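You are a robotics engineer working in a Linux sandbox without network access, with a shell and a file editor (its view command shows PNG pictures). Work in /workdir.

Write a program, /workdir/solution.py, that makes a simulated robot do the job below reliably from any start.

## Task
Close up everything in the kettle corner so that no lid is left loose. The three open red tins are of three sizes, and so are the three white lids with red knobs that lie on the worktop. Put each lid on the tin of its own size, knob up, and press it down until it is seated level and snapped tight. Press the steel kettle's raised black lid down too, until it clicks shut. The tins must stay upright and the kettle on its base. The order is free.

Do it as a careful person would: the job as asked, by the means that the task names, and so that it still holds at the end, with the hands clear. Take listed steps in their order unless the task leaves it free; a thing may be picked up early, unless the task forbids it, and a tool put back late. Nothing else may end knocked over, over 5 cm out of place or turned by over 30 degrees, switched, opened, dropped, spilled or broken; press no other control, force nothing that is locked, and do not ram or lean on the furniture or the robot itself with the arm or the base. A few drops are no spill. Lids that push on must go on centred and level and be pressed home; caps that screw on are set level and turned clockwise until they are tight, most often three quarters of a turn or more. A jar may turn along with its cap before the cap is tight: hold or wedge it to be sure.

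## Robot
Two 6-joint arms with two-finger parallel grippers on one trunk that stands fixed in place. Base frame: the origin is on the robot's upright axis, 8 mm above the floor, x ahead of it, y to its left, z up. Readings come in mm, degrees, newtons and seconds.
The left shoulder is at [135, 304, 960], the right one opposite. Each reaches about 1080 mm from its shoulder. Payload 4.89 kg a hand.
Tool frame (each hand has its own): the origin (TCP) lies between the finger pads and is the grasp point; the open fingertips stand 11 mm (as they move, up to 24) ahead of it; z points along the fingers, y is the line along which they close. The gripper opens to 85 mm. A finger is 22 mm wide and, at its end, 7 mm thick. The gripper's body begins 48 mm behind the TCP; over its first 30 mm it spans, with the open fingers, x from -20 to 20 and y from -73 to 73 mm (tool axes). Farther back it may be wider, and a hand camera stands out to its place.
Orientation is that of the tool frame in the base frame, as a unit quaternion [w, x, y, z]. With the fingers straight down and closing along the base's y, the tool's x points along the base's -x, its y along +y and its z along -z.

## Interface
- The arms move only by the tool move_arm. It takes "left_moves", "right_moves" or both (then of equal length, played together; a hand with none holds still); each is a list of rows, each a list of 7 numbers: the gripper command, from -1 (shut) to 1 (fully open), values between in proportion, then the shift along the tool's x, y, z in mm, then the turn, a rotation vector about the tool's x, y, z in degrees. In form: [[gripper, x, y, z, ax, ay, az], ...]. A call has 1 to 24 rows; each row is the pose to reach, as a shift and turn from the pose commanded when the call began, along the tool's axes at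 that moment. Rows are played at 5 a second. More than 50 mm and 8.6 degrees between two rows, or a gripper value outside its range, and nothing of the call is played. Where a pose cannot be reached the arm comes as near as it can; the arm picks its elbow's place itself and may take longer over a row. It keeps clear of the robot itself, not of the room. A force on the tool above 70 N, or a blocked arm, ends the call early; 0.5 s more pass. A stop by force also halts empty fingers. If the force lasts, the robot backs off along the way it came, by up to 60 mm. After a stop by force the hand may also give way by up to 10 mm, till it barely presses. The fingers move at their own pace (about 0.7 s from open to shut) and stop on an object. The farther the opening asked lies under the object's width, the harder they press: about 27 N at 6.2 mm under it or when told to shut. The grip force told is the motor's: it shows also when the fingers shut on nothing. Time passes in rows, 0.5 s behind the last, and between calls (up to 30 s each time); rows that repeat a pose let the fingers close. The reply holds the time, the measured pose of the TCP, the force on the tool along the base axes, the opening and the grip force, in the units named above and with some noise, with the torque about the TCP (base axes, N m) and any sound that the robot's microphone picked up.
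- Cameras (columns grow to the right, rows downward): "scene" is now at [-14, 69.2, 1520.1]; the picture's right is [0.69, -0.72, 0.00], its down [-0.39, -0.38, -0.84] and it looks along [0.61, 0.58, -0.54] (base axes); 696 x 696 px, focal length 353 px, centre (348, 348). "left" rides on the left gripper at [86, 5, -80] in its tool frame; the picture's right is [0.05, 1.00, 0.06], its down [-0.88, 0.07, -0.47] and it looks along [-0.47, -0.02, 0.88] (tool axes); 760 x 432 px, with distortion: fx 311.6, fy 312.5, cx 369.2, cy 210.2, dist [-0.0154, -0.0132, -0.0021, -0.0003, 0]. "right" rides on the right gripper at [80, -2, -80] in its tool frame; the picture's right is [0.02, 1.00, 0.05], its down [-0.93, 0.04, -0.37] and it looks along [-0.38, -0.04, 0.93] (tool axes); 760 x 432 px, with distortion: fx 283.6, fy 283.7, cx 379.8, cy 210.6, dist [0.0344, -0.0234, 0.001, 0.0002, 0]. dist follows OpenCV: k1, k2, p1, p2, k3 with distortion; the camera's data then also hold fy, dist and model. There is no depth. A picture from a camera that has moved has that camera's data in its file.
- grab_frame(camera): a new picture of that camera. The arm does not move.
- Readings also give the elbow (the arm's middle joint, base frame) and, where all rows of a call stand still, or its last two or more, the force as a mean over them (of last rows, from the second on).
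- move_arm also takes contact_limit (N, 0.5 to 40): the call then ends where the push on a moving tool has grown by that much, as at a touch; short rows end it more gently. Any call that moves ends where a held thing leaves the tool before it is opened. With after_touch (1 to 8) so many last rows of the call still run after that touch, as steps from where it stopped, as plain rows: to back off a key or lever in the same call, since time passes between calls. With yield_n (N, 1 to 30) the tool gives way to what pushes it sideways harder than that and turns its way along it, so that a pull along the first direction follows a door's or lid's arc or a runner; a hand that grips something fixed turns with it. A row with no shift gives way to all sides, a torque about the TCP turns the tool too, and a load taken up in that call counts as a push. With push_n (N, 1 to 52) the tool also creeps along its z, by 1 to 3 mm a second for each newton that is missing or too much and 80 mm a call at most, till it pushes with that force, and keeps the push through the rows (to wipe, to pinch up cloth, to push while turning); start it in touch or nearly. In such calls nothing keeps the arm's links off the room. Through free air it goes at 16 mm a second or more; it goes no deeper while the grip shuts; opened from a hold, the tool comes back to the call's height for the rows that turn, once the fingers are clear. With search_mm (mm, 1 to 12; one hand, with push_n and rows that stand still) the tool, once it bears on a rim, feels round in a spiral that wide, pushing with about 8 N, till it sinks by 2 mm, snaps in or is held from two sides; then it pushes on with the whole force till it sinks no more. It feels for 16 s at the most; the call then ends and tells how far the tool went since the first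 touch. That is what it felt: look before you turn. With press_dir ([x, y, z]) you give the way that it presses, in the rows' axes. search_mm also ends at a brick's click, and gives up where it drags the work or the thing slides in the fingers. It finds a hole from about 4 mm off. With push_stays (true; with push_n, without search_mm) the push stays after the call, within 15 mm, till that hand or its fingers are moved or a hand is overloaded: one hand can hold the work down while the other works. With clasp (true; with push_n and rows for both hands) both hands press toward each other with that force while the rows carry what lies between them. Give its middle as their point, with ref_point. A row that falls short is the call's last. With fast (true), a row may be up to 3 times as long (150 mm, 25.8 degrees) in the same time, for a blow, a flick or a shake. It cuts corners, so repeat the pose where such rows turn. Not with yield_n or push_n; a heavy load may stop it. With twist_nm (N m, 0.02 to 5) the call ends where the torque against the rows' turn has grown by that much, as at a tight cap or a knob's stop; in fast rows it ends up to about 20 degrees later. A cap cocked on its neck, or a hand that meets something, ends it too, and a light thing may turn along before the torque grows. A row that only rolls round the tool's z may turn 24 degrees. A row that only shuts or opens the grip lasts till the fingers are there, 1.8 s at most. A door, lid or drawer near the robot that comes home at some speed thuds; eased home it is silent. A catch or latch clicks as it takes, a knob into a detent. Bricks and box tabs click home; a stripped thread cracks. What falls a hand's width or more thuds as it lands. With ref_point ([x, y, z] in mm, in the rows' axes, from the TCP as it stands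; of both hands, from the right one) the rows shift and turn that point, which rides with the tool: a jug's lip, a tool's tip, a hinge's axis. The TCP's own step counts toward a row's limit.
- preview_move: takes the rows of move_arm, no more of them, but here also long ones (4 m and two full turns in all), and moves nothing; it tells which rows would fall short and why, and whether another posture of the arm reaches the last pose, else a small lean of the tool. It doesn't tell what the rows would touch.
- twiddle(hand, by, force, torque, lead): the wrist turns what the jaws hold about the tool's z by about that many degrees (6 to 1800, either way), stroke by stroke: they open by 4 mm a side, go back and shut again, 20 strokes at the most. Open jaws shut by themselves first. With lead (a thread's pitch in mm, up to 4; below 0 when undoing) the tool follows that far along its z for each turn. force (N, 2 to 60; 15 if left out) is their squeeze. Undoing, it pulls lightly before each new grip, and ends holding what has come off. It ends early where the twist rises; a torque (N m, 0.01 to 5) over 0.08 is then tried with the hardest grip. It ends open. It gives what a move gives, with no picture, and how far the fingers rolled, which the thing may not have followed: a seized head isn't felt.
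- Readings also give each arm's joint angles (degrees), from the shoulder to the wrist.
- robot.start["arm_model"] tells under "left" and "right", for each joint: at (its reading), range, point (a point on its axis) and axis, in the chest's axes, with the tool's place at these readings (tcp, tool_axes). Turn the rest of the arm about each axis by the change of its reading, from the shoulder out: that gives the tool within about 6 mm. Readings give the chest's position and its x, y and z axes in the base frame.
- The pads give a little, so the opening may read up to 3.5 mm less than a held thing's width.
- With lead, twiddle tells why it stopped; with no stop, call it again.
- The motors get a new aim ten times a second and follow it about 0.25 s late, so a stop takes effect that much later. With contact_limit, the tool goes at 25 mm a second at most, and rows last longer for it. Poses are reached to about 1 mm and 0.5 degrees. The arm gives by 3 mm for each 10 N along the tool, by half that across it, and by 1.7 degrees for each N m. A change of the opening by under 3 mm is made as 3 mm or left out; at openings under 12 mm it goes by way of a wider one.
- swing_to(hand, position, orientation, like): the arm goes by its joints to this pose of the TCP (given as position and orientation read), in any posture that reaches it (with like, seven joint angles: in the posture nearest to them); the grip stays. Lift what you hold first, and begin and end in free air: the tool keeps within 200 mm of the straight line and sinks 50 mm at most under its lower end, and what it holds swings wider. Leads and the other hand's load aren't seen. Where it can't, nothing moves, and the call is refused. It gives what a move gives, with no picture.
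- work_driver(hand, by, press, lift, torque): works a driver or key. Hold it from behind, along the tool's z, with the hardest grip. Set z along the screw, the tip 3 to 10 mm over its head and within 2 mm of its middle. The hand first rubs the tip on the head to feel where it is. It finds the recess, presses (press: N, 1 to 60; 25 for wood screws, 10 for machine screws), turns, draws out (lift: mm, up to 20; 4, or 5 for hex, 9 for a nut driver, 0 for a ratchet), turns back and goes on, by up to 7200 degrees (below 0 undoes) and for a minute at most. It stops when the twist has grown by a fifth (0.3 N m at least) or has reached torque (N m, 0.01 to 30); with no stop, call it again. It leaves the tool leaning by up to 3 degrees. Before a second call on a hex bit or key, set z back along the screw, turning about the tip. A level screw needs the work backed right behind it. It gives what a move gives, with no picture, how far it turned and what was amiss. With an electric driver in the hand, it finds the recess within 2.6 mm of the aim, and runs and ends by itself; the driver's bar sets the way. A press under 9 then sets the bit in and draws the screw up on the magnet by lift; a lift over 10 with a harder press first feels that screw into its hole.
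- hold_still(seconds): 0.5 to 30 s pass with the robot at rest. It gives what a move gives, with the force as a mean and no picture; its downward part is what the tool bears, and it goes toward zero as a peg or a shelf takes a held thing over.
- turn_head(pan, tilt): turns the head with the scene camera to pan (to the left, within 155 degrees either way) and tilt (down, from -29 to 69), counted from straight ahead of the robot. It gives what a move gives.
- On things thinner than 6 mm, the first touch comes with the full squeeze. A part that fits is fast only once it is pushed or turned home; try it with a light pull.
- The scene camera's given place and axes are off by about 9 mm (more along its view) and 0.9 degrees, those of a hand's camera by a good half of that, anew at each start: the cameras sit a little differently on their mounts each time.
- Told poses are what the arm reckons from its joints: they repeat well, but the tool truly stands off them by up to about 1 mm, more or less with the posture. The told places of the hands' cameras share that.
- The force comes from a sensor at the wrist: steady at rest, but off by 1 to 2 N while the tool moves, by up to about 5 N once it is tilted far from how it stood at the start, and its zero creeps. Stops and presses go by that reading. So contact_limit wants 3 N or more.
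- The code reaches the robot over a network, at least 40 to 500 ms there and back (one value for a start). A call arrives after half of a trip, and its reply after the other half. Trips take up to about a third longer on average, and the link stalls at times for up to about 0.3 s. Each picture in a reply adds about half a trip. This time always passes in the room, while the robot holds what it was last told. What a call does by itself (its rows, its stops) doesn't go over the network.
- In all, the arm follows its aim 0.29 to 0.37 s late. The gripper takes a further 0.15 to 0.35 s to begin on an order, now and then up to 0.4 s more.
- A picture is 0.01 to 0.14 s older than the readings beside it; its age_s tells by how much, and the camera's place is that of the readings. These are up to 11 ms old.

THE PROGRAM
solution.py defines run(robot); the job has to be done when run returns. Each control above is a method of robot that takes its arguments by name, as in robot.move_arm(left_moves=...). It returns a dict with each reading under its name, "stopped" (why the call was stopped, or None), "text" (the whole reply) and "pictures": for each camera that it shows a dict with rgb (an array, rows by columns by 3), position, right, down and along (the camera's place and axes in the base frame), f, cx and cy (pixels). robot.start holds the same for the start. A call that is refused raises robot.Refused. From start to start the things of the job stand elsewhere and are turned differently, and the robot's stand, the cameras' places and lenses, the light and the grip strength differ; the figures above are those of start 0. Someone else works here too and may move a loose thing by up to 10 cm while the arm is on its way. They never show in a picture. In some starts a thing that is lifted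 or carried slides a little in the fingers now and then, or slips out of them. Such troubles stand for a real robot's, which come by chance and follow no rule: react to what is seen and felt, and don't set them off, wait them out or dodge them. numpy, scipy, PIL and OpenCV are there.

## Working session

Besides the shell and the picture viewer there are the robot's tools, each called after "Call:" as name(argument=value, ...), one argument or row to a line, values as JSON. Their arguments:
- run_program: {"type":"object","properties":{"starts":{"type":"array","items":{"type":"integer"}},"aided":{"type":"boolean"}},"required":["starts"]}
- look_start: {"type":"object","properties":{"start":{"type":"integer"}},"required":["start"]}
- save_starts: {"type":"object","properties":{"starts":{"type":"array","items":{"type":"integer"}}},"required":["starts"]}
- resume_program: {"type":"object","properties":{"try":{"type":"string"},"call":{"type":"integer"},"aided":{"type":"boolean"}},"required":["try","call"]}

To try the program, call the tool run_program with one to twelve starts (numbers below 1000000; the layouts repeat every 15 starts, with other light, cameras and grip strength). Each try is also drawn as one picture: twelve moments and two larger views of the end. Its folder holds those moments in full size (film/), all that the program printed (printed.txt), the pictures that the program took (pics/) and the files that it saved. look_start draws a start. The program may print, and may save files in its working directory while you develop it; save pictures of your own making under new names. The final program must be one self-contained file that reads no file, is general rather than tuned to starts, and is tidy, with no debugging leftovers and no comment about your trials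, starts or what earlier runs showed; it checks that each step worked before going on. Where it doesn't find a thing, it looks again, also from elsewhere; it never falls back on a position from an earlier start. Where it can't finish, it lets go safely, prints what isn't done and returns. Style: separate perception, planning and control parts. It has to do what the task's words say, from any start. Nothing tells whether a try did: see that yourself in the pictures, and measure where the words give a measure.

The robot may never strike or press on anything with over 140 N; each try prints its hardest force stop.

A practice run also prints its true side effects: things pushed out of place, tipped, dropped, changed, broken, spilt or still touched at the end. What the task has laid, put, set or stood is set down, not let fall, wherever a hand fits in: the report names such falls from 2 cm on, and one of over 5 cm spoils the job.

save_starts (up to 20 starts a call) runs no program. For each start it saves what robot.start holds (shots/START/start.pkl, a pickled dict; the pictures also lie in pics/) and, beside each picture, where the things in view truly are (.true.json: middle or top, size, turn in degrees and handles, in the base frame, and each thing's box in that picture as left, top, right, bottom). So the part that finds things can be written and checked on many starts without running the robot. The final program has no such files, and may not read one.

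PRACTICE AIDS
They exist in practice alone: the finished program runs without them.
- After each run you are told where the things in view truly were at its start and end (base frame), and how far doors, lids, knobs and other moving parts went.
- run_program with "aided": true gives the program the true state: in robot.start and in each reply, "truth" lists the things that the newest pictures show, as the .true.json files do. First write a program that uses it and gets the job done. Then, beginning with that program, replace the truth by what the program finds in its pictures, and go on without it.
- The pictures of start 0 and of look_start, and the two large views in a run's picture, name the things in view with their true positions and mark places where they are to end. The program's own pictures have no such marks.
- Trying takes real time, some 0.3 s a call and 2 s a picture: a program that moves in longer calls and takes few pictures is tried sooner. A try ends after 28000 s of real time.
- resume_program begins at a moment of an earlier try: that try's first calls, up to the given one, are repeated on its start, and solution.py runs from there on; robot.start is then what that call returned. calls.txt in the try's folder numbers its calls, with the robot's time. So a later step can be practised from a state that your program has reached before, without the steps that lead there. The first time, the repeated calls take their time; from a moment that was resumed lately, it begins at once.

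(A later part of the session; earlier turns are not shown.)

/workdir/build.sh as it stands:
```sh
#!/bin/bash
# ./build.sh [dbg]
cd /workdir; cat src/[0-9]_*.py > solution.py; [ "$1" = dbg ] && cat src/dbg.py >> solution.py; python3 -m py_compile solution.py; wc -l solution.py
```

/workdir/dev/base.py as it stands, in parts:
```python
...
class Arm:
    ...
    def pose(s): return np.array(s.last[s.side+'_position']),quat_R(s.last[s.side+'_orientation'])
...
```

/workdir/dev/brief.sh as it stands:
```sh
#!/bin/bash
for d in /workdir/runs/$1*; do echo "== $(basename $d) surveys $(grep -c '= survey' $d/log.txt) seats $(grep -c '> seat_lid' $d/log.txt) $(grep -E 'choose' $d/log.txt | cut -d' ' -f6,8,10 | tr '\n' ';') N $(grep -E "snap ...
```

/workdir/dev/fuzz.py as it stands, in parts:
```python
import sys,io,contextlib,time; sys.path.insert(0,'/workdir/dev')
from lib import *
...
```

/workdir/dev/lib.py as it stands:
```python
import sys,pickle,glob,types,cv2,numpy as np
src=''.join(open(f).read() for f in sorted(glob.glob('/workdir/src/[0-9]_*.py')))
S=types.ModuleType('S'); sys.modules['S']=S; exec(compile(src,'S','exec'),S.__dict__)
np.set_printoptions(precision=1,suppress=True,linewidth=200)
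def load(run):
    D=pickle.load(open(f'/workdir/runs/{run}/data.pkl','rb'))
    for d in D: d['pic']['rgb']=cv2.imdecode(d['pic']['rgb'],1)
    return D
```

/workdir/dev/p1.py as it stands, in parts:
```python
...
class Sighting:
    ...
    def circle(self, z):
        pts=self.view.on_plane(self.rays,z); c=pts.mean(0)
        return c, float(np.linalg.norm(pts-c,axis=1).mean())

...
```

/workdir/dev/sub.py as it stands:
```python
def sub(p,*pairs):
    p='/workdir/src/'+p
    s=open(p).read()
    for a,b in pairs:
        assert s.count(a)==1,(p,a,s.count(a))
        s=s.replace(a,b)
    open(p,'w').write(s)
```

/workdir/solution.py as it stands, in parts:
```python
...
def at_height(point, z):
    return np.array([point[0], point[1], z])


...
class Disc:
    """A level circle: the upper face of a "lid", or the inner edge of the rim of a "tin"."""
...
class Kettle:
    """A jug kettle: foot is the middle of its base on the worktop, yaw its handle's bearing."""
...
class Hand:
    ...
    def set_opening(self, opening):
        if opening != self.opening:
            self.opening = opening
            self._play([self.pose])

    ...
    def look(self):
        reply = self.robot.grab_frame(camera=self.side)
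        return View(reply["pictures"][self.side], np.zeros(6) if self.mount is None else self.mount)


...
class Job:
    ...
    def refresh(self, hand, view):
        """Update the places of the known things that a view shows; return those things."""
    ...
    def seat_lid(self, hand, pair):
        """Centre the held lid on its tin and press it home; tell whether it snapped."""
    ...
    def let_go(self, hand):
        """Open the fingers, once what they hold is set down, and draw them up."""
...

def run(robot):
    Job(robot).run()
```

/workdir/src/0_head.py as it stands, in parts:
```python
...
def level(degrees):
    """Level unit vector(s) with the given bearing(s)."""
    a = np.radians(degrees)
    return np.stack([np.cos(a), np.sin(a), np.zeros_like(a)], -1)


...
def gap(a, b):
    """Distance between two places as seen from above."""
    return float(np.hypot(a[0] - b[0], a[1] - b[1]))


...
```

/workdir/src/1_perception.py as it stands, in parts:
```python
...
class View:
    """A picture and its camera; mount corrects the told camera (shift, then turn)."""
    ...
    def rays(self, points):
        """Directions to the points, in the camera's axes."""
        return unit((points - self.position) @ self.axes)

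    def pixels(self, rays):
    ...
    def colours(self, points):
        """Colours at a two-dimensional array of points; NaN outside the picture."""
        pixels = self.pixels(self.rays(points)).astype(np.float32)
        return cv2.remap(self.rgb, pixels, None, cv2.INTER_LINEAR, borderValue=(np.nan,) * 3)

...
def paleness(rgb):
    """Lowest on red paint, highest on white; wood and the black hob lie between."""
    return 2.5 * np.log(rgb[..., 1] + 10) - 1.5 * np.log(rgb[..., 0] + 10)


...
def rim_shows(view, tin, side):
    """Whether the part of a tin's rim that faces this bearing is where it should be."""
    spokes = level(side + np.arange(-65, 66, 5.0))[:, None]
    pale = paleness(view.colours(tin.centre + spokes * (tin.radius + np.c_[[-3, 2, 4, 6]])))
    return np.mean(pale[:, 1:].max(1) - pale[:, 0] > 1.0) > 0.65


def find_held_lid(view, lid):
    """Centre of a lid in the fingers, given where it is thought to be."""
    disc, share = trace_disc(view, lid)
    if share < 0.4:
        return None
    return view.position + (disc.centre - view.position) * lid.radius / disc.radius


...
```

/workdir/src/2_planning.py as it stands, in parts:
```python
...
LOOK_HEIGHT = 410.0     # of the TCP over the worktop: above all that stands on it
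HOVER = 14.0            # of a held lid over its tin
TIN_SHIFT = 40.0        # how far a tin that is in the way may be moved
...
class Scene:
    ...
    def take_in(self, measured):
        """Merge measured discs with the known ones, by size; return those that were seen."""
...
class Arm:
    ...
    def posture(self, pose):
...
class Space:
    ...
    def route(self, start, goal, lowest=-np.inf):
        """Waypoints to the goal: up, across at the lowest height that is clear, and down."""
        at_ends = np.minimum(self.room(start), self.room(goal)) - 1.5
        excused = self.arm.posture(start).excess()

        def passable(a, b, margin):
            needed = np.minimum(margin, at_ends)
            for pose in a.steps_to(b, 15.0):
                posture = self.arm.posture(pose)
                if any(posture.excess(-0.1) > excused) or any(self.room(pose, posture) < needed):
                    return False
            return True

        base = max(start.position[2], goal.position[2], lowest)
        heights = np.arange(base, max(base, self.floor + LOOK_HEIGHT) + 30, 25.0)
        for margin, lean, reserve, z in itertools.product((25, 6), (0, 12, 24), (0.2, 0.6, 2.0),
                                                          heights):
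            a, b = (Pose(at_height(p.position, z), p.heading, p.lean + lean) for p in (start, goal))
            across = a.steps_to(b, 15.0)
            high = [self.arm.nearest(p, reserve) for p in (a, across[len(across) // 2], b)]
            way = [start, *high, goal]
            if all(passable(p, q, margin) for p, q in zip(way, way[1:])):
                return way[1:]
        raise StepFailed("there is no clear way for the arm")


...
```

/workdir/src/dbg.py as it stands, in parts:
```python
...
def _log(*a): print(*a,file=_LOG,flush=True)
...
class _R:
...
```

```bash
cd /workdir && python3 - <<'E'
import sys; sys.path.insert(0,'/workdir/dev')
from sub import sub
sub('2_planning.py',('''        for margin, lean, reserve, z in itertools.product((25, 6), (0, 12, 24), (0.2, 0.6, 2.0),
                                                          heights):''','''        for margin, lean, reserve, z in itertools.product((25, 8, 2), (0, 12, 24), (0.2, 0.6, 2.0),
                                                          heights):'''))
E
cat > src/dbg_drop.py <<'E'

# recovery test: forced put-down, then lids let go of at two moments
_C={'rim':0,'grip':0,'seat':0}
_rs2=rim_shows
def rim_shows(*a):
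    _C['rim']+=1
    return _rs2(*a) and _C['rim']>3
def _drop(h):
    _log('!!! DROP'); h.set_opening(40.); h.set_opening(0.)
_gk=Job.grip_knob
def _g(j,h,lid,pose):
    _gk(j,h,lid,pose); _C['grip']+=1
    if _C['grip']==3: _drop(h)
Job.grip_knob=_g
_fs=Job.find_seat
def _f(j,h,pair):
    r=_fs(j,h,pair)
    if _C['grip']==5: _drop(h)
    return r
Job.find_seat=_f
Kettle.PUSH_SPOTS=Kettle.PUSH_SPOTS[1:]
E
./build.sh dbg; cat src/dbg_drop.py >> solution.py
python3 - <<'E'
import json,glob
for f in sorted(glob.glob('/workdir/shots/*/pics/*scene*.true.json'))[:30]:
    T=json.load(open(f)); T=T if isinstance(T,list) else T.get('things',T)
    print(f.split('/')[3],[ (t['name'],t.get('now')) for t in T if 'kettle' in t['name'] and t.get('now')])
E
```

```text
1446 solution.py
0 [('kettle lid', 82.0)]
1 [('kettle lid', 82.0)]
10 [('kettle lid', 82.0)]
11 [('kettle lid', 82.0)]
12 [('kettle lid', 82.0)]
13 [('kettle lid', 82.0)]
14 [('kettle lid', 82.0)]
15 [('kettle lid', 82.0)]
16 [('kettle lid', 82.0)]
17 [('kettle lid', 82.0)]
18 [('kettle lid', 82.0)]
19 [('kettle lid', 82.0)]
2 [('kettle lid', 82.0)]
3 [('kettle lid', 82.0)]
4 [('kettle lid', 82.0)]
5 [('kettle lid', 82.0)]
6 [('kettle lid', 82.0)]
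7 [('kettle lid', 82.0)]
8 [('kettle lid', 82.0)]
9 [('kettle lid', 82.0)]
```

Call:
run_program(
  starts=[0,4,6],
  aided=true,
)

```text
start 0: the program ran to its end; ended at 341 s after 190 calls; force stops 0; side effects: none; picture: runs/014_start0/film.png
truly, at the start (base frame, mm): tea tin middle [538.0, 609.0, 954.0], turned -130.0 degrees; salt tin middle [347.0, 777.0, 947.0], turned 172.0 degrees; sugar tin middle [621.0, 402.0, 962.0], turned 73.0 degrees; kettle lid middle [671.0, 744.0, 1183.0], turned to 82.0 degrees (shut 0.0, open 82.0); tea tin lid middle [389.0, 619.0, 916.0], turned -159.0 degrees; sugar tin lid middle [520.0, 484.0, 916.0], turned -95.0 degrees
truly, at the end (base frame, mm): tea tin middle [538.0, 609.0, 954.0], turned -130.0 degrees; salt tin middle [348.0, 777.0, 947.0], turned 172.0 degrees; sugar tin middle [621.0, 402.0, 962.0], turned 74.0 degrees; kettle lid middle [720.0, 741.0, 1127.0], turned to -0.0 degrees (shut 0.0, open 82.0); sugar tin lid middle [621.0, 402.0, 1036.0], turned -101.0 degrees
truly, parts that move: kettle lid turns from 0 (shut) to 82 (open) degrees: 82 at the start, -0 to 82 on the way, -0 at the end; coffee maker lid turns from 0 (shut) to 95 (open) degrees: -0 at the start, -0 to -0 on the way, -0 at the end; kettle switch turns from 0 (shut) to 14 (open) degrees: 0 at the start, 0 to 0 on the way, 0 at the end; top cutlery unit drawer slides from 0 (shut) to 475 (open) mm: 0 at the start, 0 to 0 on the way, 0 at the end; coffee maker switch turns from -18 (shut) to 18 (open) degrees: -18 at the start, -18 to -18 on the way, -18 at the end; second cutlery unit drawer slides from 0 (shut) to 475 (open) mm: 0 at the start, 0 to 0 on the way, 0 at the end; toaster cancel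 button slides from 0 (shut) to 2 (open) mm: -0 at the start, -0 to -0 on the way, -0 at the end; front right hob knob turns from 0 (shut) to 180 (open) degrees: 0 at the start, 0 to 0 on the way, 0 at the end
Closed the kettle.
While closing the tin of about 100 mm: the lid did not snap.
Closed the tin of about 100 mm.
While closing the tin of about 90 mm: the lid slipped out of the fingers.
Closed the tin of about 90 mm.
While closing the tin of about 80 mm: the lid slipped out of the fingers.
Closed the tin of about 80 mm.
Everything is closed.

start 4: the program ran to its end; ended at 506 s after 253 calls; force stops 0; side effects: none; picture: runs/014_start4/film.png
truly, at the start (base frame, mm): tea tin middle [834.0, 166.0, 958.0], turned -174.0 degrees; salt tin middle [874.0, 361.0, 951.0], turned -36.0 degrees; sugar tin middle [764.0, -204.0, 966.0], turned -86.0 degrees; kettle lid middle [1008.0, 154.0, 1187.0], turned to 82.0 degrees (shut 0.0, open 82.0)
truly, at the end (base frame, mm): tea tin middle [833.0, 165.0, 958.0], turned -174.0 degrees; salt tin middle [874.0, 360.0, 951.0], turned -36.0 degrees; sugar tin middle [763.0, -204.0, 966.0], turned -86.0 degrees; kettle lid middle [1042.0, 118.0, 1131.0], turned to -0.0 degrees (shut 0.0, open 82.0)
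truly, parts that move: kettle lid turns from 0 (shut) to 82 (open) degrees: 82 at the start, -0 to 82 on the way, -0 at the end; coffee maker lid turns from 0 (shut) to 95 (open) degrees: -0 at the start, -0 to -0 on the way, -0 at the end; kettle switch turns from 0 (shut) to 14 (open) degrees: 0 at the start, 0 to 0 on the way, 0 at the end; top cutlery unit drawer slides from 0 (shut) to 475 (open) mm: 0 at the start, 0 to 0 on the way, 0 at the end; coffee maker switch turns from -18 (shut) to 18 (open) degrees: -18 at the start, -18 to -18 on the way, -18 at the end; second cutlery unit drawer slides from 0 (shut) to 475 (open) mm: 0 at the start, 0 to 0 on the way, 0 at the end; toaster cancel button slides from 0 (shut) to 2 (open) mm: -0 at the start, -0 to -0 on the way, -0 at the end; toaster browning dial turns from 0 (shut) to 250 (open) degrees: 100 at the start, 100 to 100 on the way, 100 at the end
Closed the kettle.
While closing the tin of about 100 mm: the lid did not snap.
Closed the tin of about 100 mm.
While closing the tin of about 90 mm: the lid slipped out of the fingers.
Closed the tin of about 90 mm.
While closing the tin of about 80 mm: the lid slipped out of the fingers.
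While closing the tin of about 80 mm: the lid did not snap.
Closed the tin of about 80 mm.
Everything is closed.

start 6: the program ran to its end; ended at 473 s after 227 calls; force stops 0; side effects: none; picture: runs/014_start6/film.png
truly, at the start (base frame, mm): tea tin middle [845.0, -126.0, 969.0], turned 179.0 degrees; salt tin middle [872.0, 95.0, 962.0], turned 104.0 degrees; sugar tin middle [729.0, -422.0, 977.0], turned -41.0 degrees; kettle lid middle [1017.0, -159.0, 1198.0], turned to 82.0 degrees (shut 0.0, open 82.0)
truly, at the end (base frame, mm): tea tin middle [844.0, -125.0, 969.0], turned 179.0 degrees; salt tin middle [872.0, 96.0, 962.0], turned 104.0 degrees; sugar tin middle [729.0, -422.0, 977.0], turned -41.0 degrees; kettle lid middle [1046.0, -198.0, 1142.0], turned to -0.0 degrees (shut 0.0, open 82.0)
truly, parts that move: kettle lid turns from 0 (shut) to 82 (open) degrees: 82 at the start, -0 to 82 on the way, -0 at the end; front right hob knob turns from 0 (shut) to 180 (open) degrees: 0 at the start, 0 to 0 on the way, 0 at the end; kettle switch turns from 0 (shut) to 14 (open) degrees: 0 at the start, 0 to 0 on the way, 0 at the end; top cutlery unit drawer slides from 0 (shut) to 475 (open) mm: 0 at the start, 0 to 0 on the way, 0 at the end; coffee maker lid turns from 0 (shut) to 95 (open) degrees: -0 at the start, -0 to -0 on the way, -0 at the end; coffee maker switch turns from -18 (shut) to 18 (open) degrees: -18 at the start, -18 to -18 on the way, -18 at the end; second cutlery unit drawer slides from 0 (shut) to 475 (open) mm: 0 at the start, 0 to 0 on the way, 0 at the end; toaster cancel button slides from 0 (shut) to 2 (open) mm: -0 at the start, -0 to -0 on the way, -0 at the end
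Closed the kettle.
While closing the tin of about 100 mm: the lid did not snap.
Closed the tin of about 100 mm.
While closing the tin of about 90 mm: the lid slipped out of the fingers.
Closed the tin of about 90 mm.
While closing the tin of about 80 mm: the lid slipped out of the fingers.
Closed the tin of about 80 mm.
Everything is closed.
```

```bash
cd /workdir && dev/brief.sh 014; awk '/!!! DROP/{n++} n>=2' runs/014_start4/log.txt | cut -c1-210 | grep -v "n[0-9]*  \[.*op [0-9.-]* *$" | head -90
```

```text
== 014_start0 surveys 4 seats 8 left 64 50;left 138 6;left 101 18;left 141 18;left 131 12;left 84 18;left 140 24; N 12 12 12 12  tilt5 tilt5 tilt5 tilt5 tilt5 tilt2 tilt2 
  #149 t269.6 l n1  [417.2, 716.0, 1070.5] F [-0.5, 0.7, -0.2] op 40.5  {'heard': 'thud'}
== 014_start4 surveys 6 seats 11 left 321 60;right 317 24;right 350 24;left 44 24;left 24 24;left 27 18;left 59 6;left 22 24; N 25 18 12 18  tilt3 tilt10 tilt10 tilt1 
  #171 t348.2 l n1  [854.4, 270.4, 1073.0] F [0.6, -0.1, -0.2] op 39.6  {'heard': 'thud'}
== 014_start6 surveys 5 seats 9 right 342 60;right 318 24;right 321 18;right 340 24;right 340 30;left 319 36;left 14 30; N 18 18 18 12  tilt4 tilt4 tilt8 tilt9 tilt9 tilt3 tilt8 tilt8 tilt1 tilt1 
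   TRUTH moved sugar tin lid [793.0, -283.0, 938.0] [793.0, -283.0, 931.0] 0 None
  #169 t354.2 l n1  [782.5, 69.2, 1059.6] F [-0.8, 0.4, -0.5] op 40.0  {'heard': 'thud'}
!!! DROP
  #171 t348.2 l n1  [854.4, 270.4, 1073.0] F [0.6, -0.1, -0.2] op 39.6  {'heard': 'thud'}
> let_go
= survey #188 pic57 cpu3.3 left mount [  1.5   3.3 -10.1  -0.2   0.5   0. ] top 907.5 l51.7e[ 0.3 -0.6  0. ] l46.6e[-0.4 -0.5  0.8] t36.8e[-0.  -0.5  0.2] l41.4e[-0.2 -0.4  0.4]
> pick_lid
= choose #188 pic57 cpu0.3 left heading 59 lean 6
= refresh #191 pic58 cpu0.1 l41.4e[0.4 0.3 0.4] t36.8e[0.5 0.7 0.2]
= refresh #193 pic59 cpu0.1 l41.4e[0.7 0.3 0.4]
> grip_knob
  #195 t396.0 l n15 {'contact_limit': 4.0} [858.8, 269.2, 941.9] F [0.6, 0.5, 1.1] op 48.0 STOP  row 10 (left hand): the force on the tool changed by as much as was asked; the commanded pose now l {'stopped in 
= check_held_lid #198 pic60 cpu0.0 held [-0.8  0.5 31.8] None l41.4e[1.6 1.4 2.9]
> seat_lid
> find_seat
= check_held_lid #201 pic61 cpu0.0 held [-0.9  0.6 31.4] None l41.4e[1.2 2.3 3.5]
= refresh #201 pic61 cpu0.1 t36.8e[0.7 0.8 0.2]
= check_held_lid #203 pic62 cpu0.0 held [-0.4  0.5 32. ] None l41.4e[1.4 1.8 3.1]
= rim [0.3 1.  3.3] t36.8e[0.7 0.8 0.2]
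> seat_lid
> find_seat
= check_held_lid #205 pic63 cpu0.0 held [-0.4  0.3 31.9] None l41.4e[0.9 1.9 3.3]
= refresh #205 pic63 cpu0.1 t36.8e[0.6 1.  0.2]
= check_held_lid #207 pic64 cpu0.0 held [-0.7  0.3 32.1] None l41.4e[0.7 1.6 3.2]
= rim [0.3 0.9 3.7] t36.8e[0.6 1.  0.2]
> seat_lid
> find_seat
= check_held_lid #209 pic65 cpu0.0 held [-0.6  0.4 31.8] None l41.4e[0.8 1.6 3.5]
= refresh #209 pic65 cpu0.1 t36.8e[0.5 0.9 0.2]
= check_held_lid #211 pic66 cpu0.0 held [-0.9  0.5 32. ] None l41.4e[1.1 1.5 3.1]
= rim [0.4 0.8 3.5] t36.8e[0.5 0.9 0.2]
> let_go
> put_down
  #213 t427.4 l n15 {'contact_limit': 4.0} [809.7, 22.0, 946.8] F [0.9, 0.4, 1.0] op 22.8 STOP  row 13 (left hand): the force on the tool changed by as much as was asked; the commanded pose now l {'stopped in r
= survey #228 pic72 cpu3.2 left mount [  1.8   3.  -10.6  -0.2   0.4  -0. ] top 907.5 l51.7e[ 0.8 -0.3  0.4] l46.6e[-0.1  1.   0.8] l41.4e[-0.   0.4  1.4] t36.8e[-0.   0.   0.8]
> pick_lid
= choose #228 pic72 cpu0.4 left heading 22 lean 24
= refresh #231 pic73 cpu0.1 l41.4e[0.8 0.5 1.4] l46.6e[1.  1.3 0.8]
= refresh #233 pic74 cpu0.1 l41.4e[1.4 0.5 1.4]
> grip_knob
  #235 t471.6 l n15 {'contact_limit': 4.0} [808.3, 20.3, 937.1] F [1.3, -0.6, 0.9] op 48.4 STOP  row 13 (left hand): the force on the tool changed by as much as was asked; the commanded pose now l {'stopped in 
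= check_held_lid #238 pic75 cpu0.0 held [-5.6  0.7 27.1] None l41.4e[2.  0.4 3.3]
> seat_lid
> find_seat
= check_held_lid #241 pic76 cpu0.0 held [-5.4  0.8 26.8] None l41.4e[1.5 0.5 4.2]
= refresh #241 pic76 cpu0.1 t36.8e[0.9 0.6 0.8]
= check_held_lid #243 pic77 cpu0.0 held [-5.3  0.6 27.2] None l41.4e[1.4 0.5 3.5]
= rim [2.8 3.4 3.7] t36.8e[0.9 0.6 0.8]
  #245 t488.5 l n8 {'contact_limit': 4.0} [868.7, 359.0, 1032.5] F [1.6, -0.9, 0.5] op 23.2 STOP  row 6 (left hand): the force on the tool changed by as much as was asked; the commanded pose now li {'stopped in
  #246 t490.6 l n6 {'push_n': 6.0} [868.7, 359.0, 1032.4] F [1.3, -0.7, 6.6] op 23.2  
  #247 t492.7 l n6 {'push_n': 12.0} [868.7, 358.8, 1032.3] F [1.5, -0.7, 11.5] op 23.2  
  #248 t494.8 l n6 {'push_n': 18.0} [868.8, 358.9, 1030.9] F [1.3, -0.1, 16.0] op 23.2  {'heard': 'snap'}
  #249 t496.9 l n6 {'push_n': 1.5} [869.0, 359.0, 1030.9] F [1.8, -0.4, 2.2] op 23.2  
> let_go
= refresh #252 pic78 cpu0.1 l41.4e[-0.2  0.6  0.8]
```

```bash
cd /workdir && cat > /tmp/v.py <<'E'
import sys; sys.path.insert(0,'/workdir/dev')
from lib import *
D=load('014_start4'); ims=[]
for i in (62,77):
    d=D[i]; v=S.View(d['pic'],d['mount']); im=cv2.resize(d['pic']['rgb'][...,::-1].copy(),None,fx=1.5,fy=1.5)
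    c,r,side=d['rim']; print(side,d['tool'][0],c)
    for p in v.pixels(v.rays(c+r*S.level(side+np.arange(-65,66,5.)))): cv2.circle(im,tuple((p*1.5).astype(int)),1,(0,255,0),-1)
    ims.append(im)
cv2.imwrite('/tmp/v.png',np.vstack(ims))
E
python3 /tmp/v.py
```

```text
59.266820629047025 [ 856.4  332.5 1046.4] [874.7 361.8 996.2]
25.85743439712925 [ 839.4  346.2 1042. ] [874.9 361.6 996.8]
```

View /tmp/v.png

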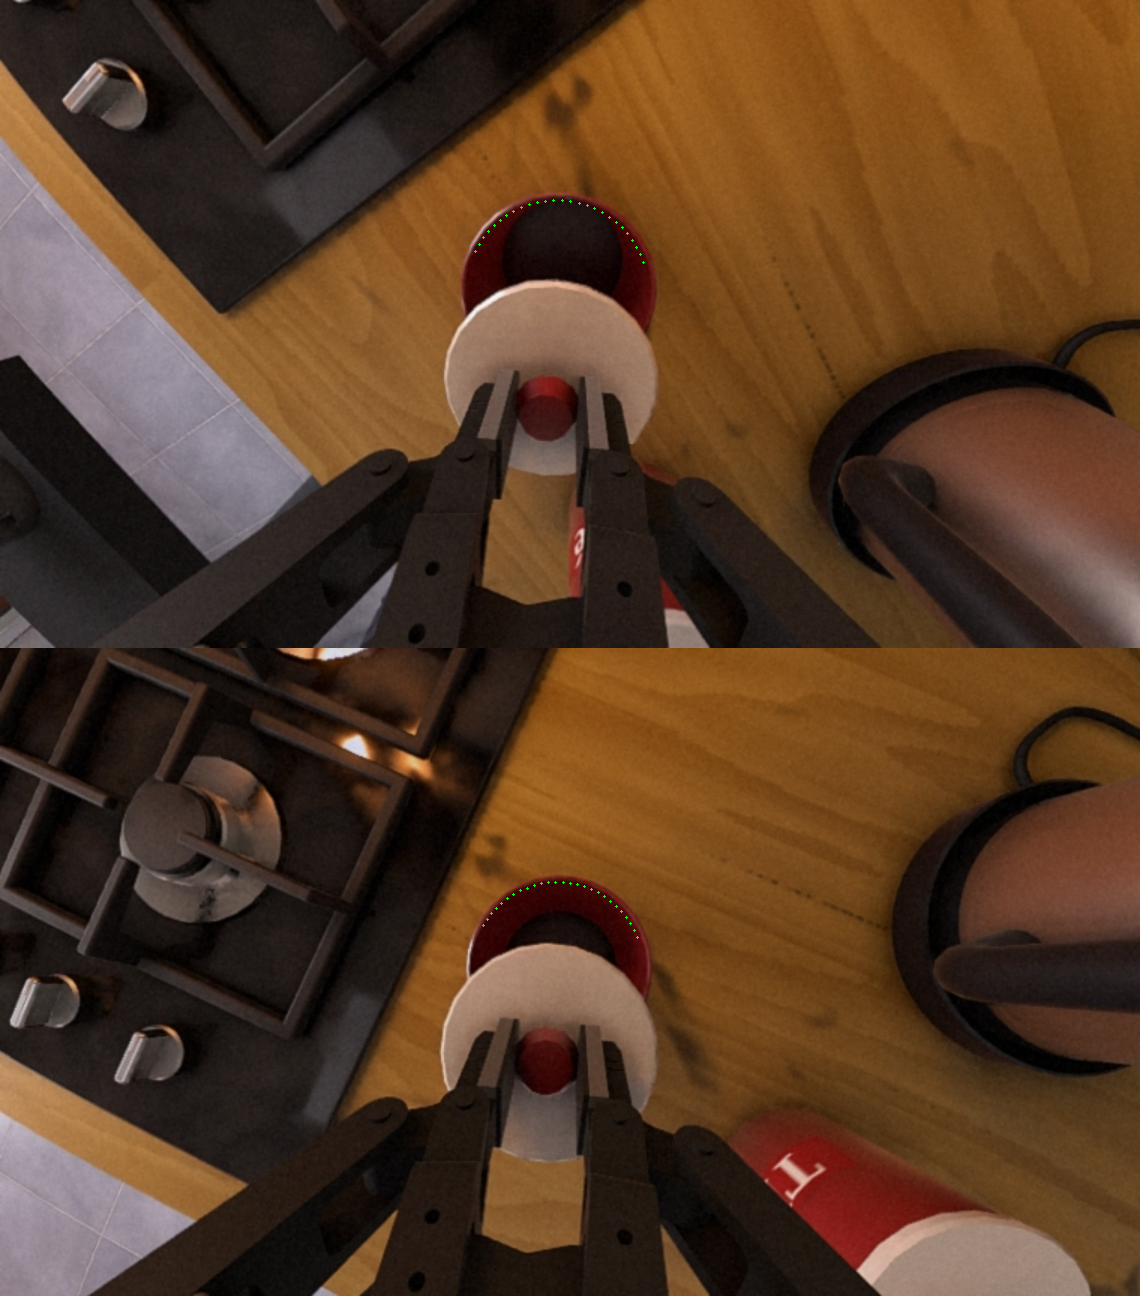

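```bash
cd /workdir && cat > /tmp/v.py <<'E'
import sys,os; sys.path.insert(0,'/workdir/dev')
from lib import *
def test(v,c,r,side,ins):
    spokes = S.level(side + np.arange(-65, 66, 5.0))[:, None]
    pale = S.paleness(v.colours(c + spokes * (r + np.c_[ins+[2, 4, 6]])))
    n=len(ins)
    return np.mean(pale[:, n:].max(1) - pale[:, :n].min(1) > 1.0)
V=[]
for run in sorted(os.listdir('runs')):
    if run[:3] in('010','011','014'):
        for i,d in enumerate(load(run)):
            if 'rim' in d: V.append((run,i,S.View(d['pic'],d['mount']),*d['rim']))
for ins in ([-3],[-3,-1],[-3,0],[-3,-1,1],[-3,1]):
    t=np.array([test(*x[2:],ins) for x in V]); print(ins,len(t),[(V[i][0],V[i][1],round(t[i],2)) for i in np.argsort(t)[:5]])
    print('   false pass',[ (s,round(np.mean([test(v,c+s*S.level(a),r,side,ins)>.65 for _,_,v,c,r,side in V for a in range(0,360,30)]),2)) for s in (2,4,6,8,12,20,40,80)])
E
python3 /tmp/v.py
```

```text
[-3] 46 [('014_start4', 64, np.float64(0.59)), ('014_start4', 66, np.float64(0.59)), ('014_start4', 62, np.float64(0.63)), ('011_start105', 10, np.float64(1.0)), ('011_start106', 16, np.float64(1.0))]
   false pass [(2, np.float64(0.96)), (4, np.float64(0.96)), (6, np.float64(0.54)), (8, np.float64(0.08)), (12, np.float64(0.0)), (20, np.float64(0.0)), (40, np.float64(0.0)), (80, np.float64(0.0))]
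[-3, -1] 46 [('014_start4', 62, np.float64(0.74)), ('014_start4', 66, np.float64(0.78)), ('014_start4', 64, np.float64(0.81)), ('011_start105', 10, np.float64(1.0)), ('011_start106', 16, np.float64(1.0))]
   false pass [(2, np.float64(0.99)), (4, np.float64(0.97)), (6, np.float64(0.56)), (8, np.float64(0.09)), (12, np.float64(0.0)), (20, np.float64(0.0)), (40, np.float64(0.0)), (80, np.float64(0.0))]
[-3, 0] 46 [('014_start4', 62, np.float64(0.89)), ('011_start105', 10, np.float64(1.0)), ('011_start105', 22, np.float64(1.0)), ('011_start105', 16, np.float64(1.0)), ('011_start106', 16, np.float64(1.0))]
   false pass [(2, np.float64(1.0)), (4, np.float64(0.98)), (6, np.float64(0.56)), (8, np.float64(0.09)), (12, np.float64(0.0)), (20, np.float64(0.0)), (40, np.float64(0.0)), (80, np.float64(0.0))]
[-3, -1, 1] 46 [('014_start4', 66, np.float64(0.96)), ('011_start105', 10, np.float64(1.0)), ('011_start105', 22, np.float64(1.0)), ('011_start105', 16, np.float64(1.0)), ('011_start106', 16, np.float64(1.0))]
   false pass [(2, np.float64(1.0)), (4, np.float64(0.98)), (6, np.float64(0.57)), (8, np.float64(0.11)), (12, np.float64(0.0)), (20, np.float64(0.0)), (40, np.float64(0.0)), (80, np.float64(0.0))]
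[-3, 1] 46 [('014_start4', 66, np.float64(0.96)), ('011_start105', 10, np.float64(1.0)), ('011_start105', 22, np.float64(1.0)), ('011_start105', 16, np.float64(1.0)), ('011_start106', 16, np.float64(1.0))]
   false pass [(2, np.float64(1.0)), (4, np.float64(0.98)), (6, np.float64(0.56)), (8, np.float64(0.09)), (12, np.float64(0.0)), (20, np.float64(0.0)), (40, np.float64(0.0)), (80, np.float64(0.0))]
```

```bash
cd /workdir && python3 - <<'E'
import sys; sys.path.insert(0,'/workdir/dev')
from sub import sub
sub('1_perception.py',('''np.c_[[-3, 2, 4, 6]])))
    return np.mean(pale[:, 1:].max(1) - pale[:, 0] > 1.0) > 0.65''','''np.c_[[-3, 1, 2, 4, 6]])))
    return np.mean(pale[:, 2:].max(1) - pale[:, :2].min(1) > 1.0) > 0.65'''))
E
grep -B6 -A3 "TRUTH moved sugar" runs/014_start6/log.txt | cut -c1-170; echo; grep -B9 -A10 -m1 "tilt8" runs/014_start6/log.txt | cut -c1-170;  echo; grep -B9 -A12 -m1 "tilt10" runs/014_start4/log.txt | cut -c1-170
```

```text
= check_held_lid #46 pic14 cpu0.0 held [-6.2 -2.4 32.2] None l51.9e[ 1.7 -0.  -2.6]tilt9
= rim [2.8 3.1 3.3] t46.7e[-1.  -1.   0.5]
> let_go
> put_down
  #47 t109.0 r n14  [787.8, -279.2, 988.3] F [-0.8, -0.3, 0.7] op 23.2  
  #48 t112.3 r n15 {'contact_limit': 4.0} [787.7, -279.1, 958.0] F [-0.8, 0.0, 1.5] op 23.2 STOP  row 13 (right hand): the force on the tool changed by as much as was ask
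   TRUTH moved sugar tin lid [793.0, -283.0, 938.0] [793.0, -283.0, 931.0] 0 None
  #49 t114.1 r n1  [787.7, -279.1, 958.0] F [-0.6, -0.1, 1.3] op 48.5  
  #50 t115.9 r n4  [788.0, -279.3, 1028.4] F [-0.5, 0.2, 0.2] op 48.5  
  #51 t119.9 r n15  [651.0, -303.2, 1326.9] F [0.2, -0.6, 0.9] op 48.5  

  #37 t90.8 r n9  [700.0, -397.3, 1083.8] F [-0.7, 0.1, 0.8] op 22.8  
= check_held_lid #38 pic10 cpu0.0 held [-5.6 -1.1 29.7] None l51.9e[ 0.8 -0.2 -0.2]tilt4
= rim [2.8 3.  3.2] t46.7e[-1.1 -1.4  0.5]
> seat_lid
> find_seat
  #39 t94.1 r n9  [744.0, -293.2, 1115.9] F [-0.6, 0.0, 0.6] op 22.8  
= check_held_lid #40 pic11 cpu0.0 held [-5.9 -1.1 29.4] None l51.9e[0.5 0.2 0.1]tilt4
= refresh #40 pic11 cpu0.1 t41.4e[-1.1 -1.2  0.3] t46.7e[-1.1 -1.   0.5]
  #41 t97.4 r n9  [698.3, -397.8, 1084.5] F [-0.7, -0.5, 0.5] op 23.2  
= check_held_lid #42 pic12 cpu0.0 held [-6.  -2.5 32. ] None l51.9e[ 2.4 -0.1 -1.7]tilt8
= rim [2.8 3.1 3.3] t46.7e[-1.1 -1.   0.5]
> seat_lid
> find_seat
  #43 t100.8 r n9  [742.7, -293.1, 1118.0] F [-0.6, -0.1, 0.6] op 23.2  
= check_held_lid #44 pic13 cpu0.0 held [-6.1 -2.8 31.5] None l51.9e[ 1.8  1.  -1.8]tilt9
= refresh #44 pic13 cpu0.1 t41.4e[-1.1 -1.2  0.3] t46.7e[-1.  -1.   0.5]
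  #45 t104.2 r n9  [696.7, -398.7, 1086.9] F [-0.7, 0.4, 1.1] op 23.2  
= check_held_lid #46 pic14 cpu0.0 held [-6.2 -2.4 32.2] None l51.9e[ 1.7 -0.  -2.6]tilt9
= rim [2.8 3.1 3.3] t46.7e[-1.  -1.   0.5]
> let_go

  #57 t139.0 r n9  [735.4, -72.7, 1103.7] F [1.1, -1.1, 1.3] op 23.2  
= check_held_lid #58 pic17 cpu0.0 held [-6.6  0.9 28.1] None l51.7e[-1.3 -0.1  0.8]
= refresh #58 pic17 cpu0.1 t42.0e[-1.5 -1.1 -0.2] t47.3e[-1.8  0.1  0. ]
  #59 t142.1 r n9  [735.2, -177.5, 1072.3] F [0.3, -0.4, 1.7] op 23.2  
= check_held_lid #60 pic18 cpu0.0 held [-5.7 -0.1 28.9] None l51.7e[0.  0.  0.1]tilt3
= rim [2.4 2.9 3.2] t47.3e[-1.8  0.1  0. ]
> seat_lid
> find_seat
  #61 t145.3 r n9  [734.3, -72.5, 1103.9] F [0.7, -0.7, 1.3] op 23.2  
= check_held_lid #62 pic19 cpu0.0 held [-4.7 -3.  28.2] None l51.7e[1.6 0.8 1.7]tilt10
= refresh #62 pic19 cpu0.1 t42.0e[-1.5 -1.2 -0.2] t47.3e[-1.5  0.2  0. ]
  #63 t148.4 r n9  [731.3, -179.4, 1072.3] F [0.7, 0.6, 1.8] op 23.2  
= check_held_lid #64 pic20 cpu0.0 held [-5.  -3.5 28.3] None l51.7e[1.8 1.4 1.9]tilt10
= rim [2.4 2.8 3.1] t47.3e[-1.5  0.2  0. ]
> let_go
> put_down
  #65 t153.0 r n14  [745.3, -36.0, 975.0] F [0.7, 0.1, 1.2] op 23.2  
  #66 t156.2 r n15 {'contact_limit': 4.0} [745.4, -36.0, 946.5] F [1.1, -0.1, 2.2] op 22.4 STOP  row 12 (right hand): the force on the tool changed by as much as was aske
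  #67 t157.7 r n1  [745.5, -36.1, 946.5] F [0.9, -0.3, 1.7] op 48.0  
  #68 t159.4 r n4  [744.9, -36.5, 1016.9] F [0.7, -0.6, 1.6] op 48.0  
  #69 t163.3 r n15  [604.7, -132.6, 1316.9] F [-0.5, -0.8, -0.5] op 48.0  
  #70 t165.2 r n1  [604.8, -132.3, 1317.0] F [0.0, 0.7, -0.1] op 0.0  
```

```bash
cd /workdir && sed -i 's/^HOVER = 14.0 /HOVER = 19.0 /' src/2_planning.py && cat > dev/mkresume.py <<'E'
# python3 dev/mkresume.py RUN PIC START -> dbg solution.py that seats the held lid from that moment
import sys,os; sys.path.insert(0,'/workdir/dev')
from lib import *
d=load(sys.argv[1])[int(sys.argv[2])]; st=pickle.load(open(f'/workdir/shots/{sys.argv[3]}/start.pkl','rb'))
os.system('./build.sh dbg')
open('solution.py','a').write(f'''
def run(robot):
    r=_R(robot); side={d['cam']!r}
    r.start=dict(robot.start,arm_model={st['arm_model']!r},pictures={{s:robot.grab_frame(camera=s)['pictures'][s] for s in ('left','right')}})
    j=Job(r); _S['hands']=j.hands; _S['job']=j
    h=next(h for h in j.hands if h.side==side); j.resting={{o for o in j.hands if o is not h}}
    h.pose=min((replace(h.pose,heading=h.pose.heading+k) for k in (-360,0,360)),key=lambda p:abs(h.arm.posture(p).roll))
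    j.scene.take_in([Disc(k,np.array(c),q) for k,c,q in {[(k,c.tolist(),float(q)) for k,c,q in d['discs']]!r}])
    j.scene.middle=at_height(np.mean([d.centre for d in j.scene.discs],0),min(d.centre[2] for d in j.scene.discs)-4.5)
    pair=max(j.scene.pairs,key=lambda p:p.lid.radius)
    h.mount=np.array({d['mount'].tolist()}); h.held=np.array({d['held'].tolist()}); h.lid=pair.lid; h.opening=0.
    print(any(j.seat_lid(h,pair) for _ in range(3)))
    pair.lid.centre,pair.closed,h.lid=pair.seat,True,None
    j.let_go(h); j.refresh(h,h.look())
''')
E
python3 dev/mkresume.py 014_start4 20 4; sed -n 60,67p runs/014_start4/calls.txt | cut -c1-120;  sed -n 43,48p runs/014_start6/calls.txt | cut -c1-120
```

```text
1446 solution.py
60 142.4 s grab_frame
61 145.3 s move_arm
62 145.5 s grab_frame
63 148.4 s move_arm
64 148.7 s grab_frame
65 153.0 s move_arm
66 156.2 s move_arm
67 157.7 s move_arm
43 100.8 s move_arm
44 101.1 s grab_frame
45 104.2 s move_arm
46 104.5 s grab_frame
47 109.0 s move_arm
48 112.3 s move_arm
```

Call:
resume_program(
  try="014_start4",
  call=63,
  aided=true,
)

```text
start 4: the program ran to its end; ended at 171 s after 15 calls; force stops 0; side effects: none; picture: runs/015_start4/film.png
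truly, at the start (base frame, mm): tea tin middle [834.0, 166.0, 958.0], turned -174.0 degrees; salt tin middle [874.0, 361.0, 951.0], turned -36.0 degrees; sugar tin middle [764.0, -204.0, 966.0], turned -86.0 degrees; kettle lid middle [1008.0, 154.0, 1187.0], turned to 82.0 degrees (shut 0.0, open 82.0)
truly, at the end (base frame, mm): tea tin middle [834.0, 166.0, 958.0], turned -174.0 degrees; salt tin middle [874.0, 361.0, 951.0], turned -36.0 degrees; sugar tin middle [761.0, -205.0, 966.0], turned -86.0 degrees; kettle lid middle [1042.0, 118.0, 1131.0], turned to -0.0 degrees (shut 0.0, open 82.0); sugar tin lid middle [761.0, -205.0, 1040.0], turned 134.0 degrees; coffee jug middle [1000.0, -218.0, 1006.0], turned 136.0 degrees; coffee maker lid middle [1067.0, -256.0, 1208.0], turned to -0.0 degrees (shut 0.0, open 95.0); filter coffee maker middle [1062.0, -254.0, 1053.0], turned -112.0 degrees; toaster cancel button middle [951.0, -466.0, 942.0], slid to -0.0 (shut 0.0, open 2.0); toaster browning dial middle [953.0, -526.0, 942.0], turned to 100.0 degrees (shut 0.0, open 250.0); coffee maker switch middle [1140.0, -189.0, 928.0], turned to -18.0 degrees (shut -18.0, open 18.0); toaster lever middle [1074.0, -484.0, 1027.0], slid to -0.0 (shut 0.0, open 72.0)
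truly, parts that move: kettle lid turns from 0 (shut) to 82 (open) degrees: 82 at the start, -0 to 82 on the way, -0 at the end; coffee maker lid turns from 0 (shut) to 95 (open) degrees: -0 at the start, -0 to -0 on the way, -0 at the end; kettle switch turns from 0 (shut) to 14 (open) degrees: 0 at the start, 0 to 0 on the way, 0 at the end; top cutlery unit drawer slides from 0 (shut) to 475 (open) mm: 0 at the start, 0 to 0 on the way, 0 at the end; second cutlery unit drawer slides from 0 (shut) to 475 (open) mm: 0 at the start, 0 to 0 on the way, 0 at the end; toaster browning dial turns from 0 (shut) to 250 (open) degrees: 100 at the start, 100 to 100 on the way, 100 at the end; coffee maker switch turns from -18 (shut) to 18 (open) degrees: -18 at the start, -18 to -18 on the way, -18 at the end; toaster lever slides from 0 (shut) to 72 (open) mm: -0 at the start, -0 to -0 on the way, -0 at the end
True
```

```bash
cd /workdir && cut -c1-170 runs/015_start4/log.txt; python3 dev/mkresume.py 014_start6 14 6
```

```text
> seat_lid
> find_seat
  #1 t152.0 r n9  [732.3, -73.6, 1103.0] F [0.8, -0.6, 1.1] op 23.2  
= check_held_lid #2 pic0 cpu0.0 held [-4.6 -3.1 27.8] None l51.7e[1.6 0.8 2.2]tilt10
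= refresh #2 pic0 cpu0.1 t42.0e[-1.2 -1.  -0.2] t47.3e[-1.5  0.1  0. ]
  #3 t155.1 r n9  [731.5, -179.0, 1076.8] F [1.0, -0.5, 2.3] op 23.2  
= check_held_lid #4 pic1 cpu0.0 held [-4.7 -3.4 28.2] None l51.7e[2.  1.5 2.7]tilt10
= rim [2.3 2.7 2.9] t47.3e[-1.5  0.1  0. ]
  #5 t157.0 r n3  [754.9, -201.6, 1076.9] F [0.5, -0.1, 1.5] op 22.8  
  #6 t158.6 r n9 {'contact_limit': 4.0} [755.8, -201.6, 1071.0] F [0.2, 0.0, 1.7] op 22.8 STOP  row 4 (right hand): the force on the tool changed by as much as was asked;
  #7 t160.7 r n6 {'push_n': 6.0} [755.5, -201.7, 1070.7] F [1.2, 0.0, 5.8] op 22.8  
  #8 t162.9 r n6 {'push_n': 12.0} [755.0, -201.8, 1064.6] F [1.5, -0.5, 6.4] op 22.8  
  #9 t165.0 r n6 {'push_n': 18.0} [756.4, -200.4, 1060.1] F [5.4, 1.9, 16.3] op 22.8  {'heard': 'snap'}
  #10 t167.1 r n6 {'push_n': 1.5} [756.2, -201.6, 1060.0] F [0.6, -0.1, 0.2] op 22.8  
> let_go
  #11 t168.8 r n1  [756.1, -201.6, 1060.0] F [0.4, -0.5, 1.7] op 48.4  
  #12 t170.5 r n4  [755.8, -201.6, 1130.1] F [0.5, -0.8, 0.9] op 48.4  
= refresh #13 pic2 cpu0.1 l51.7e[-1.5  0.   0. ]
1446 solution.py
```

Call:
resume_program(
  try="014_start6",
  call=45,
  aided=true,
)

```text
start 6: the program ran to its end; ended at 129 s after 15 calls; force stops 0; side effects: none; picture: runs/016_start6/film.png
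truly, at the start (base frame, mm): tea tin middle [845.0, -126.0, 969.0], turned 179.0 degrees; salt tin middle [872.0, 95.0, 962.0], turned 104.0 degrees; sugar tin middle [729.0, -422.0, 977.0], turned -41.0 degrees; kettle lid middle [1017.0, -159.0, 1198.0], turned to 82.0 degrees (shut 0.0, open 82.0)
truly, at the end (base frame, mm): tea tin middle [845.0, -126.0, 969.0], turned 179.0 degrees; salt tin middle [872.0, 95.0, 962.0], turned 104.0 degrees; sugar tin middle [725.0, -423.0, 977.0], turned -41.0 degrees; kettle lid middle [1046.0, -198.0, 1142.0], turned to -0.0 degrees (shut 0.0, open 82.0); sugar tin lid middle [725.0, -423.0, 1051.0], turned -134.0 degrees; coffee jug middle [964.0, -527.0, 1017.0], turned 129.0 degrees; filter coffee maker middle [1022.0, -570.0, 1065.0], turned -119.0 degrees; steel kettle middle [1030.0, -176.0, 1039.0], turned 127.0 degrees; tea tin lid middle [721.0, -41.0, 931.0], turned -143.0 degrees; kettle base middle [1048.0, -200.0, 928.0], turned 127.0 degrees
truly, parts that move: kettle lid turns from 0 (shut) to 82 (open) degrees: 82 at the start, -0 to 82 on the way, -0 at the end; front right hob knob turns from 0 (shut) to 180 (open) degrees: 0 at the start, 0 to 0 on the way, 0 at the end; kettle switch turns from 0 (shut) to 14 (open) degrees: 0 at the start, 0 to 0 on the way, 0 at the end; top cutlery unit drawer slides from 0 (shut) to 475 (open) mm: 0 at the start, 0 to 0 on the way, 0 at the end; second cutlery unit drawer slides from 0 (shut) to 475 (open) mm: 0 at the start, 0 to 0 on the way, 0 at the end; toaster cancel button slides from 0 (shut) to 2 (open) mm: -0 at the start, -0 to -0 on the way, -0 at the end
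True
```

```bash
cd /workdir && cut -c1-170 runs/016_start6/log.txt
```

```text
> seat_lid
> find_seat
  #1 t108.0 r n9  [742.6, -293.4, 1117.8] F [-0.2, -0.5, 0.5] op 23.2  
= check_held_lid #2 pic0 cpu0.0 held [-6.1 -2.8 31.3] None l51.9e[ 1.6  0.8 -1.8]tilt9
= refresh #2 pic0 cpu0.1 t41.4e[-1.2 -1.3  0.3] t46.7e[-1.  -1.2  0.5]
  #3 t111.4 r n9  [697.3, -398.8, 1091.1] F [-0.4, -0.5, 1.1] op 23.2  
= check_held_lid #4 pic1 cpu0.0 held [-6.  -2.4 31.7] None l51.9e[ 2.2 -0.  -1.8]tilt9
= rim [2.7 3.  3.1] t46.7e[-1.  -1.2  0.5]
  #5 t113.5 r n3  [721.0, -419.8, 1093.2] F [-0.4, 0.5, 0.5] op 23.2  
  #6 t115.8 r n10 {'contact_limit': 4.0} [721.0, -420.0, 1077.9] F [-0.4, 0.4, 2.0] op 23.2 STOP  row 7 (right hand): the force on the tool changed by as much as was aske
  #7 t117.9 r n6 {'push_n': 6.0} [721.0, -419.9, 1077.5] F [0.3, 0.1, 4.8] op 23.2  
  #8 t120.1 r n6 {'push_n': 12.0} [721.3, -419.4, 1072.9] F [0.1, 0.1, 8.2] op 22.8  
  #9 t122.3 r n6 {'push_n': 18.0} [722.6, -419.0, 1070.8] F [4.7, 1.9, 16.9] op 22.8  {'heard': 'snap'}
   TRUTH moved sugar tin [728.0, -422.0, 978.0] [725.0, -423.0, 977.0] 0 None
  #10 t124.5 r n6 {'push_n': 1.5} [721.2, -419.8, 1070.6] F [-0.1, 0.2, 1.0] op 22.8  
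> let_go
  #11 t126.3 r n1  [721.2, -419.9, 1070.7] F [-0.6, 0.4, 0.9] op 48.5  
  #12 t128.1 r n4  [721.5, -420.0, 1140.8] F [-0.7, -0.3, 1.0] op 48.5  
= refresh #13 pic2 cpu0.1 l51.9e[-0.8 -0.9  0.5] t41.4e[-0.8 -1.6  0.3]
```

```bash
cd /workdir && cat > /tmp/v.py <<'E'
import sys,os; sys.path.insert(0,'/workdir/dev')
from lib import *
R=[]
for run in sorted(os.listdir('runs')):
    if run[:3] in('010','011','014'):
        for i,d in enumerate(load(run)):
            if d.get('held') is None: continue
            p,A=d['tool']; v=S.View(d['pic'],d['mount'])
            c=S.find_held_lid(v,S.Disc('lid',p+A@d['held'],d['radius']))
            if c is None: continue
            h=(c-p)@A
            if d['who']=='grip_knob': h0=h
            if 'rim' in d:
                T=d['truth']; lid=min((t for k,t in T.items() if k.endswith('tin lid')),key=lambda t:S.gap(t['centre'],c))
                tin=min((t for k,t in T.items() if k.endswith('tin')),key=lambda t:S.gap(t['centre'],d['rim'][0]))
                et=d['rim'][0]-tin['centre']; B=np.array([np.cross(S.UP,A[:,1]),A[:,1]])
                R.append([lid['tilt']]+[x for hh in (h,h*[1,0,1],[h[0],h0[1],h[2]],h0) for x in B@(p+A@hh-lid['centre']-et)])
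R=np.array(R); np.set_printoptions(precision=2)
for m in (R[:,0]==0,R[:,0]>0): print(m.sum(),'mean',R[m].mean(0),'rms',np.sqrt((R[m]**2).mean(0)),'max',np.abs(R[m]).max(0),sep='\n')
E
python3 /tmp/v.py
```

```text
29
mean
[ 0.    0.42 -0.18  0.42 -0.23  0.42 -0.12  0.27 -0.12]
rms
[0.   0.7  0.62 0.7  0.8  0.7  0.59 0.67 0.59]
max
[0.   1.64 1.76 1.64 2.07 1.64 1.68 1.57 1.68]
17
mean
[ 4.71  1.01  0.18  1.01 -0.12  1.01  0.16  0.3   0.16]
rms
[5.35 1.2  2.03 1.2  0.9  1.2  0.72 0.59 0.72]
max
[10.    1.97  3.15  1.97  2.17  1.97  1.51  1.49  1.51]
```

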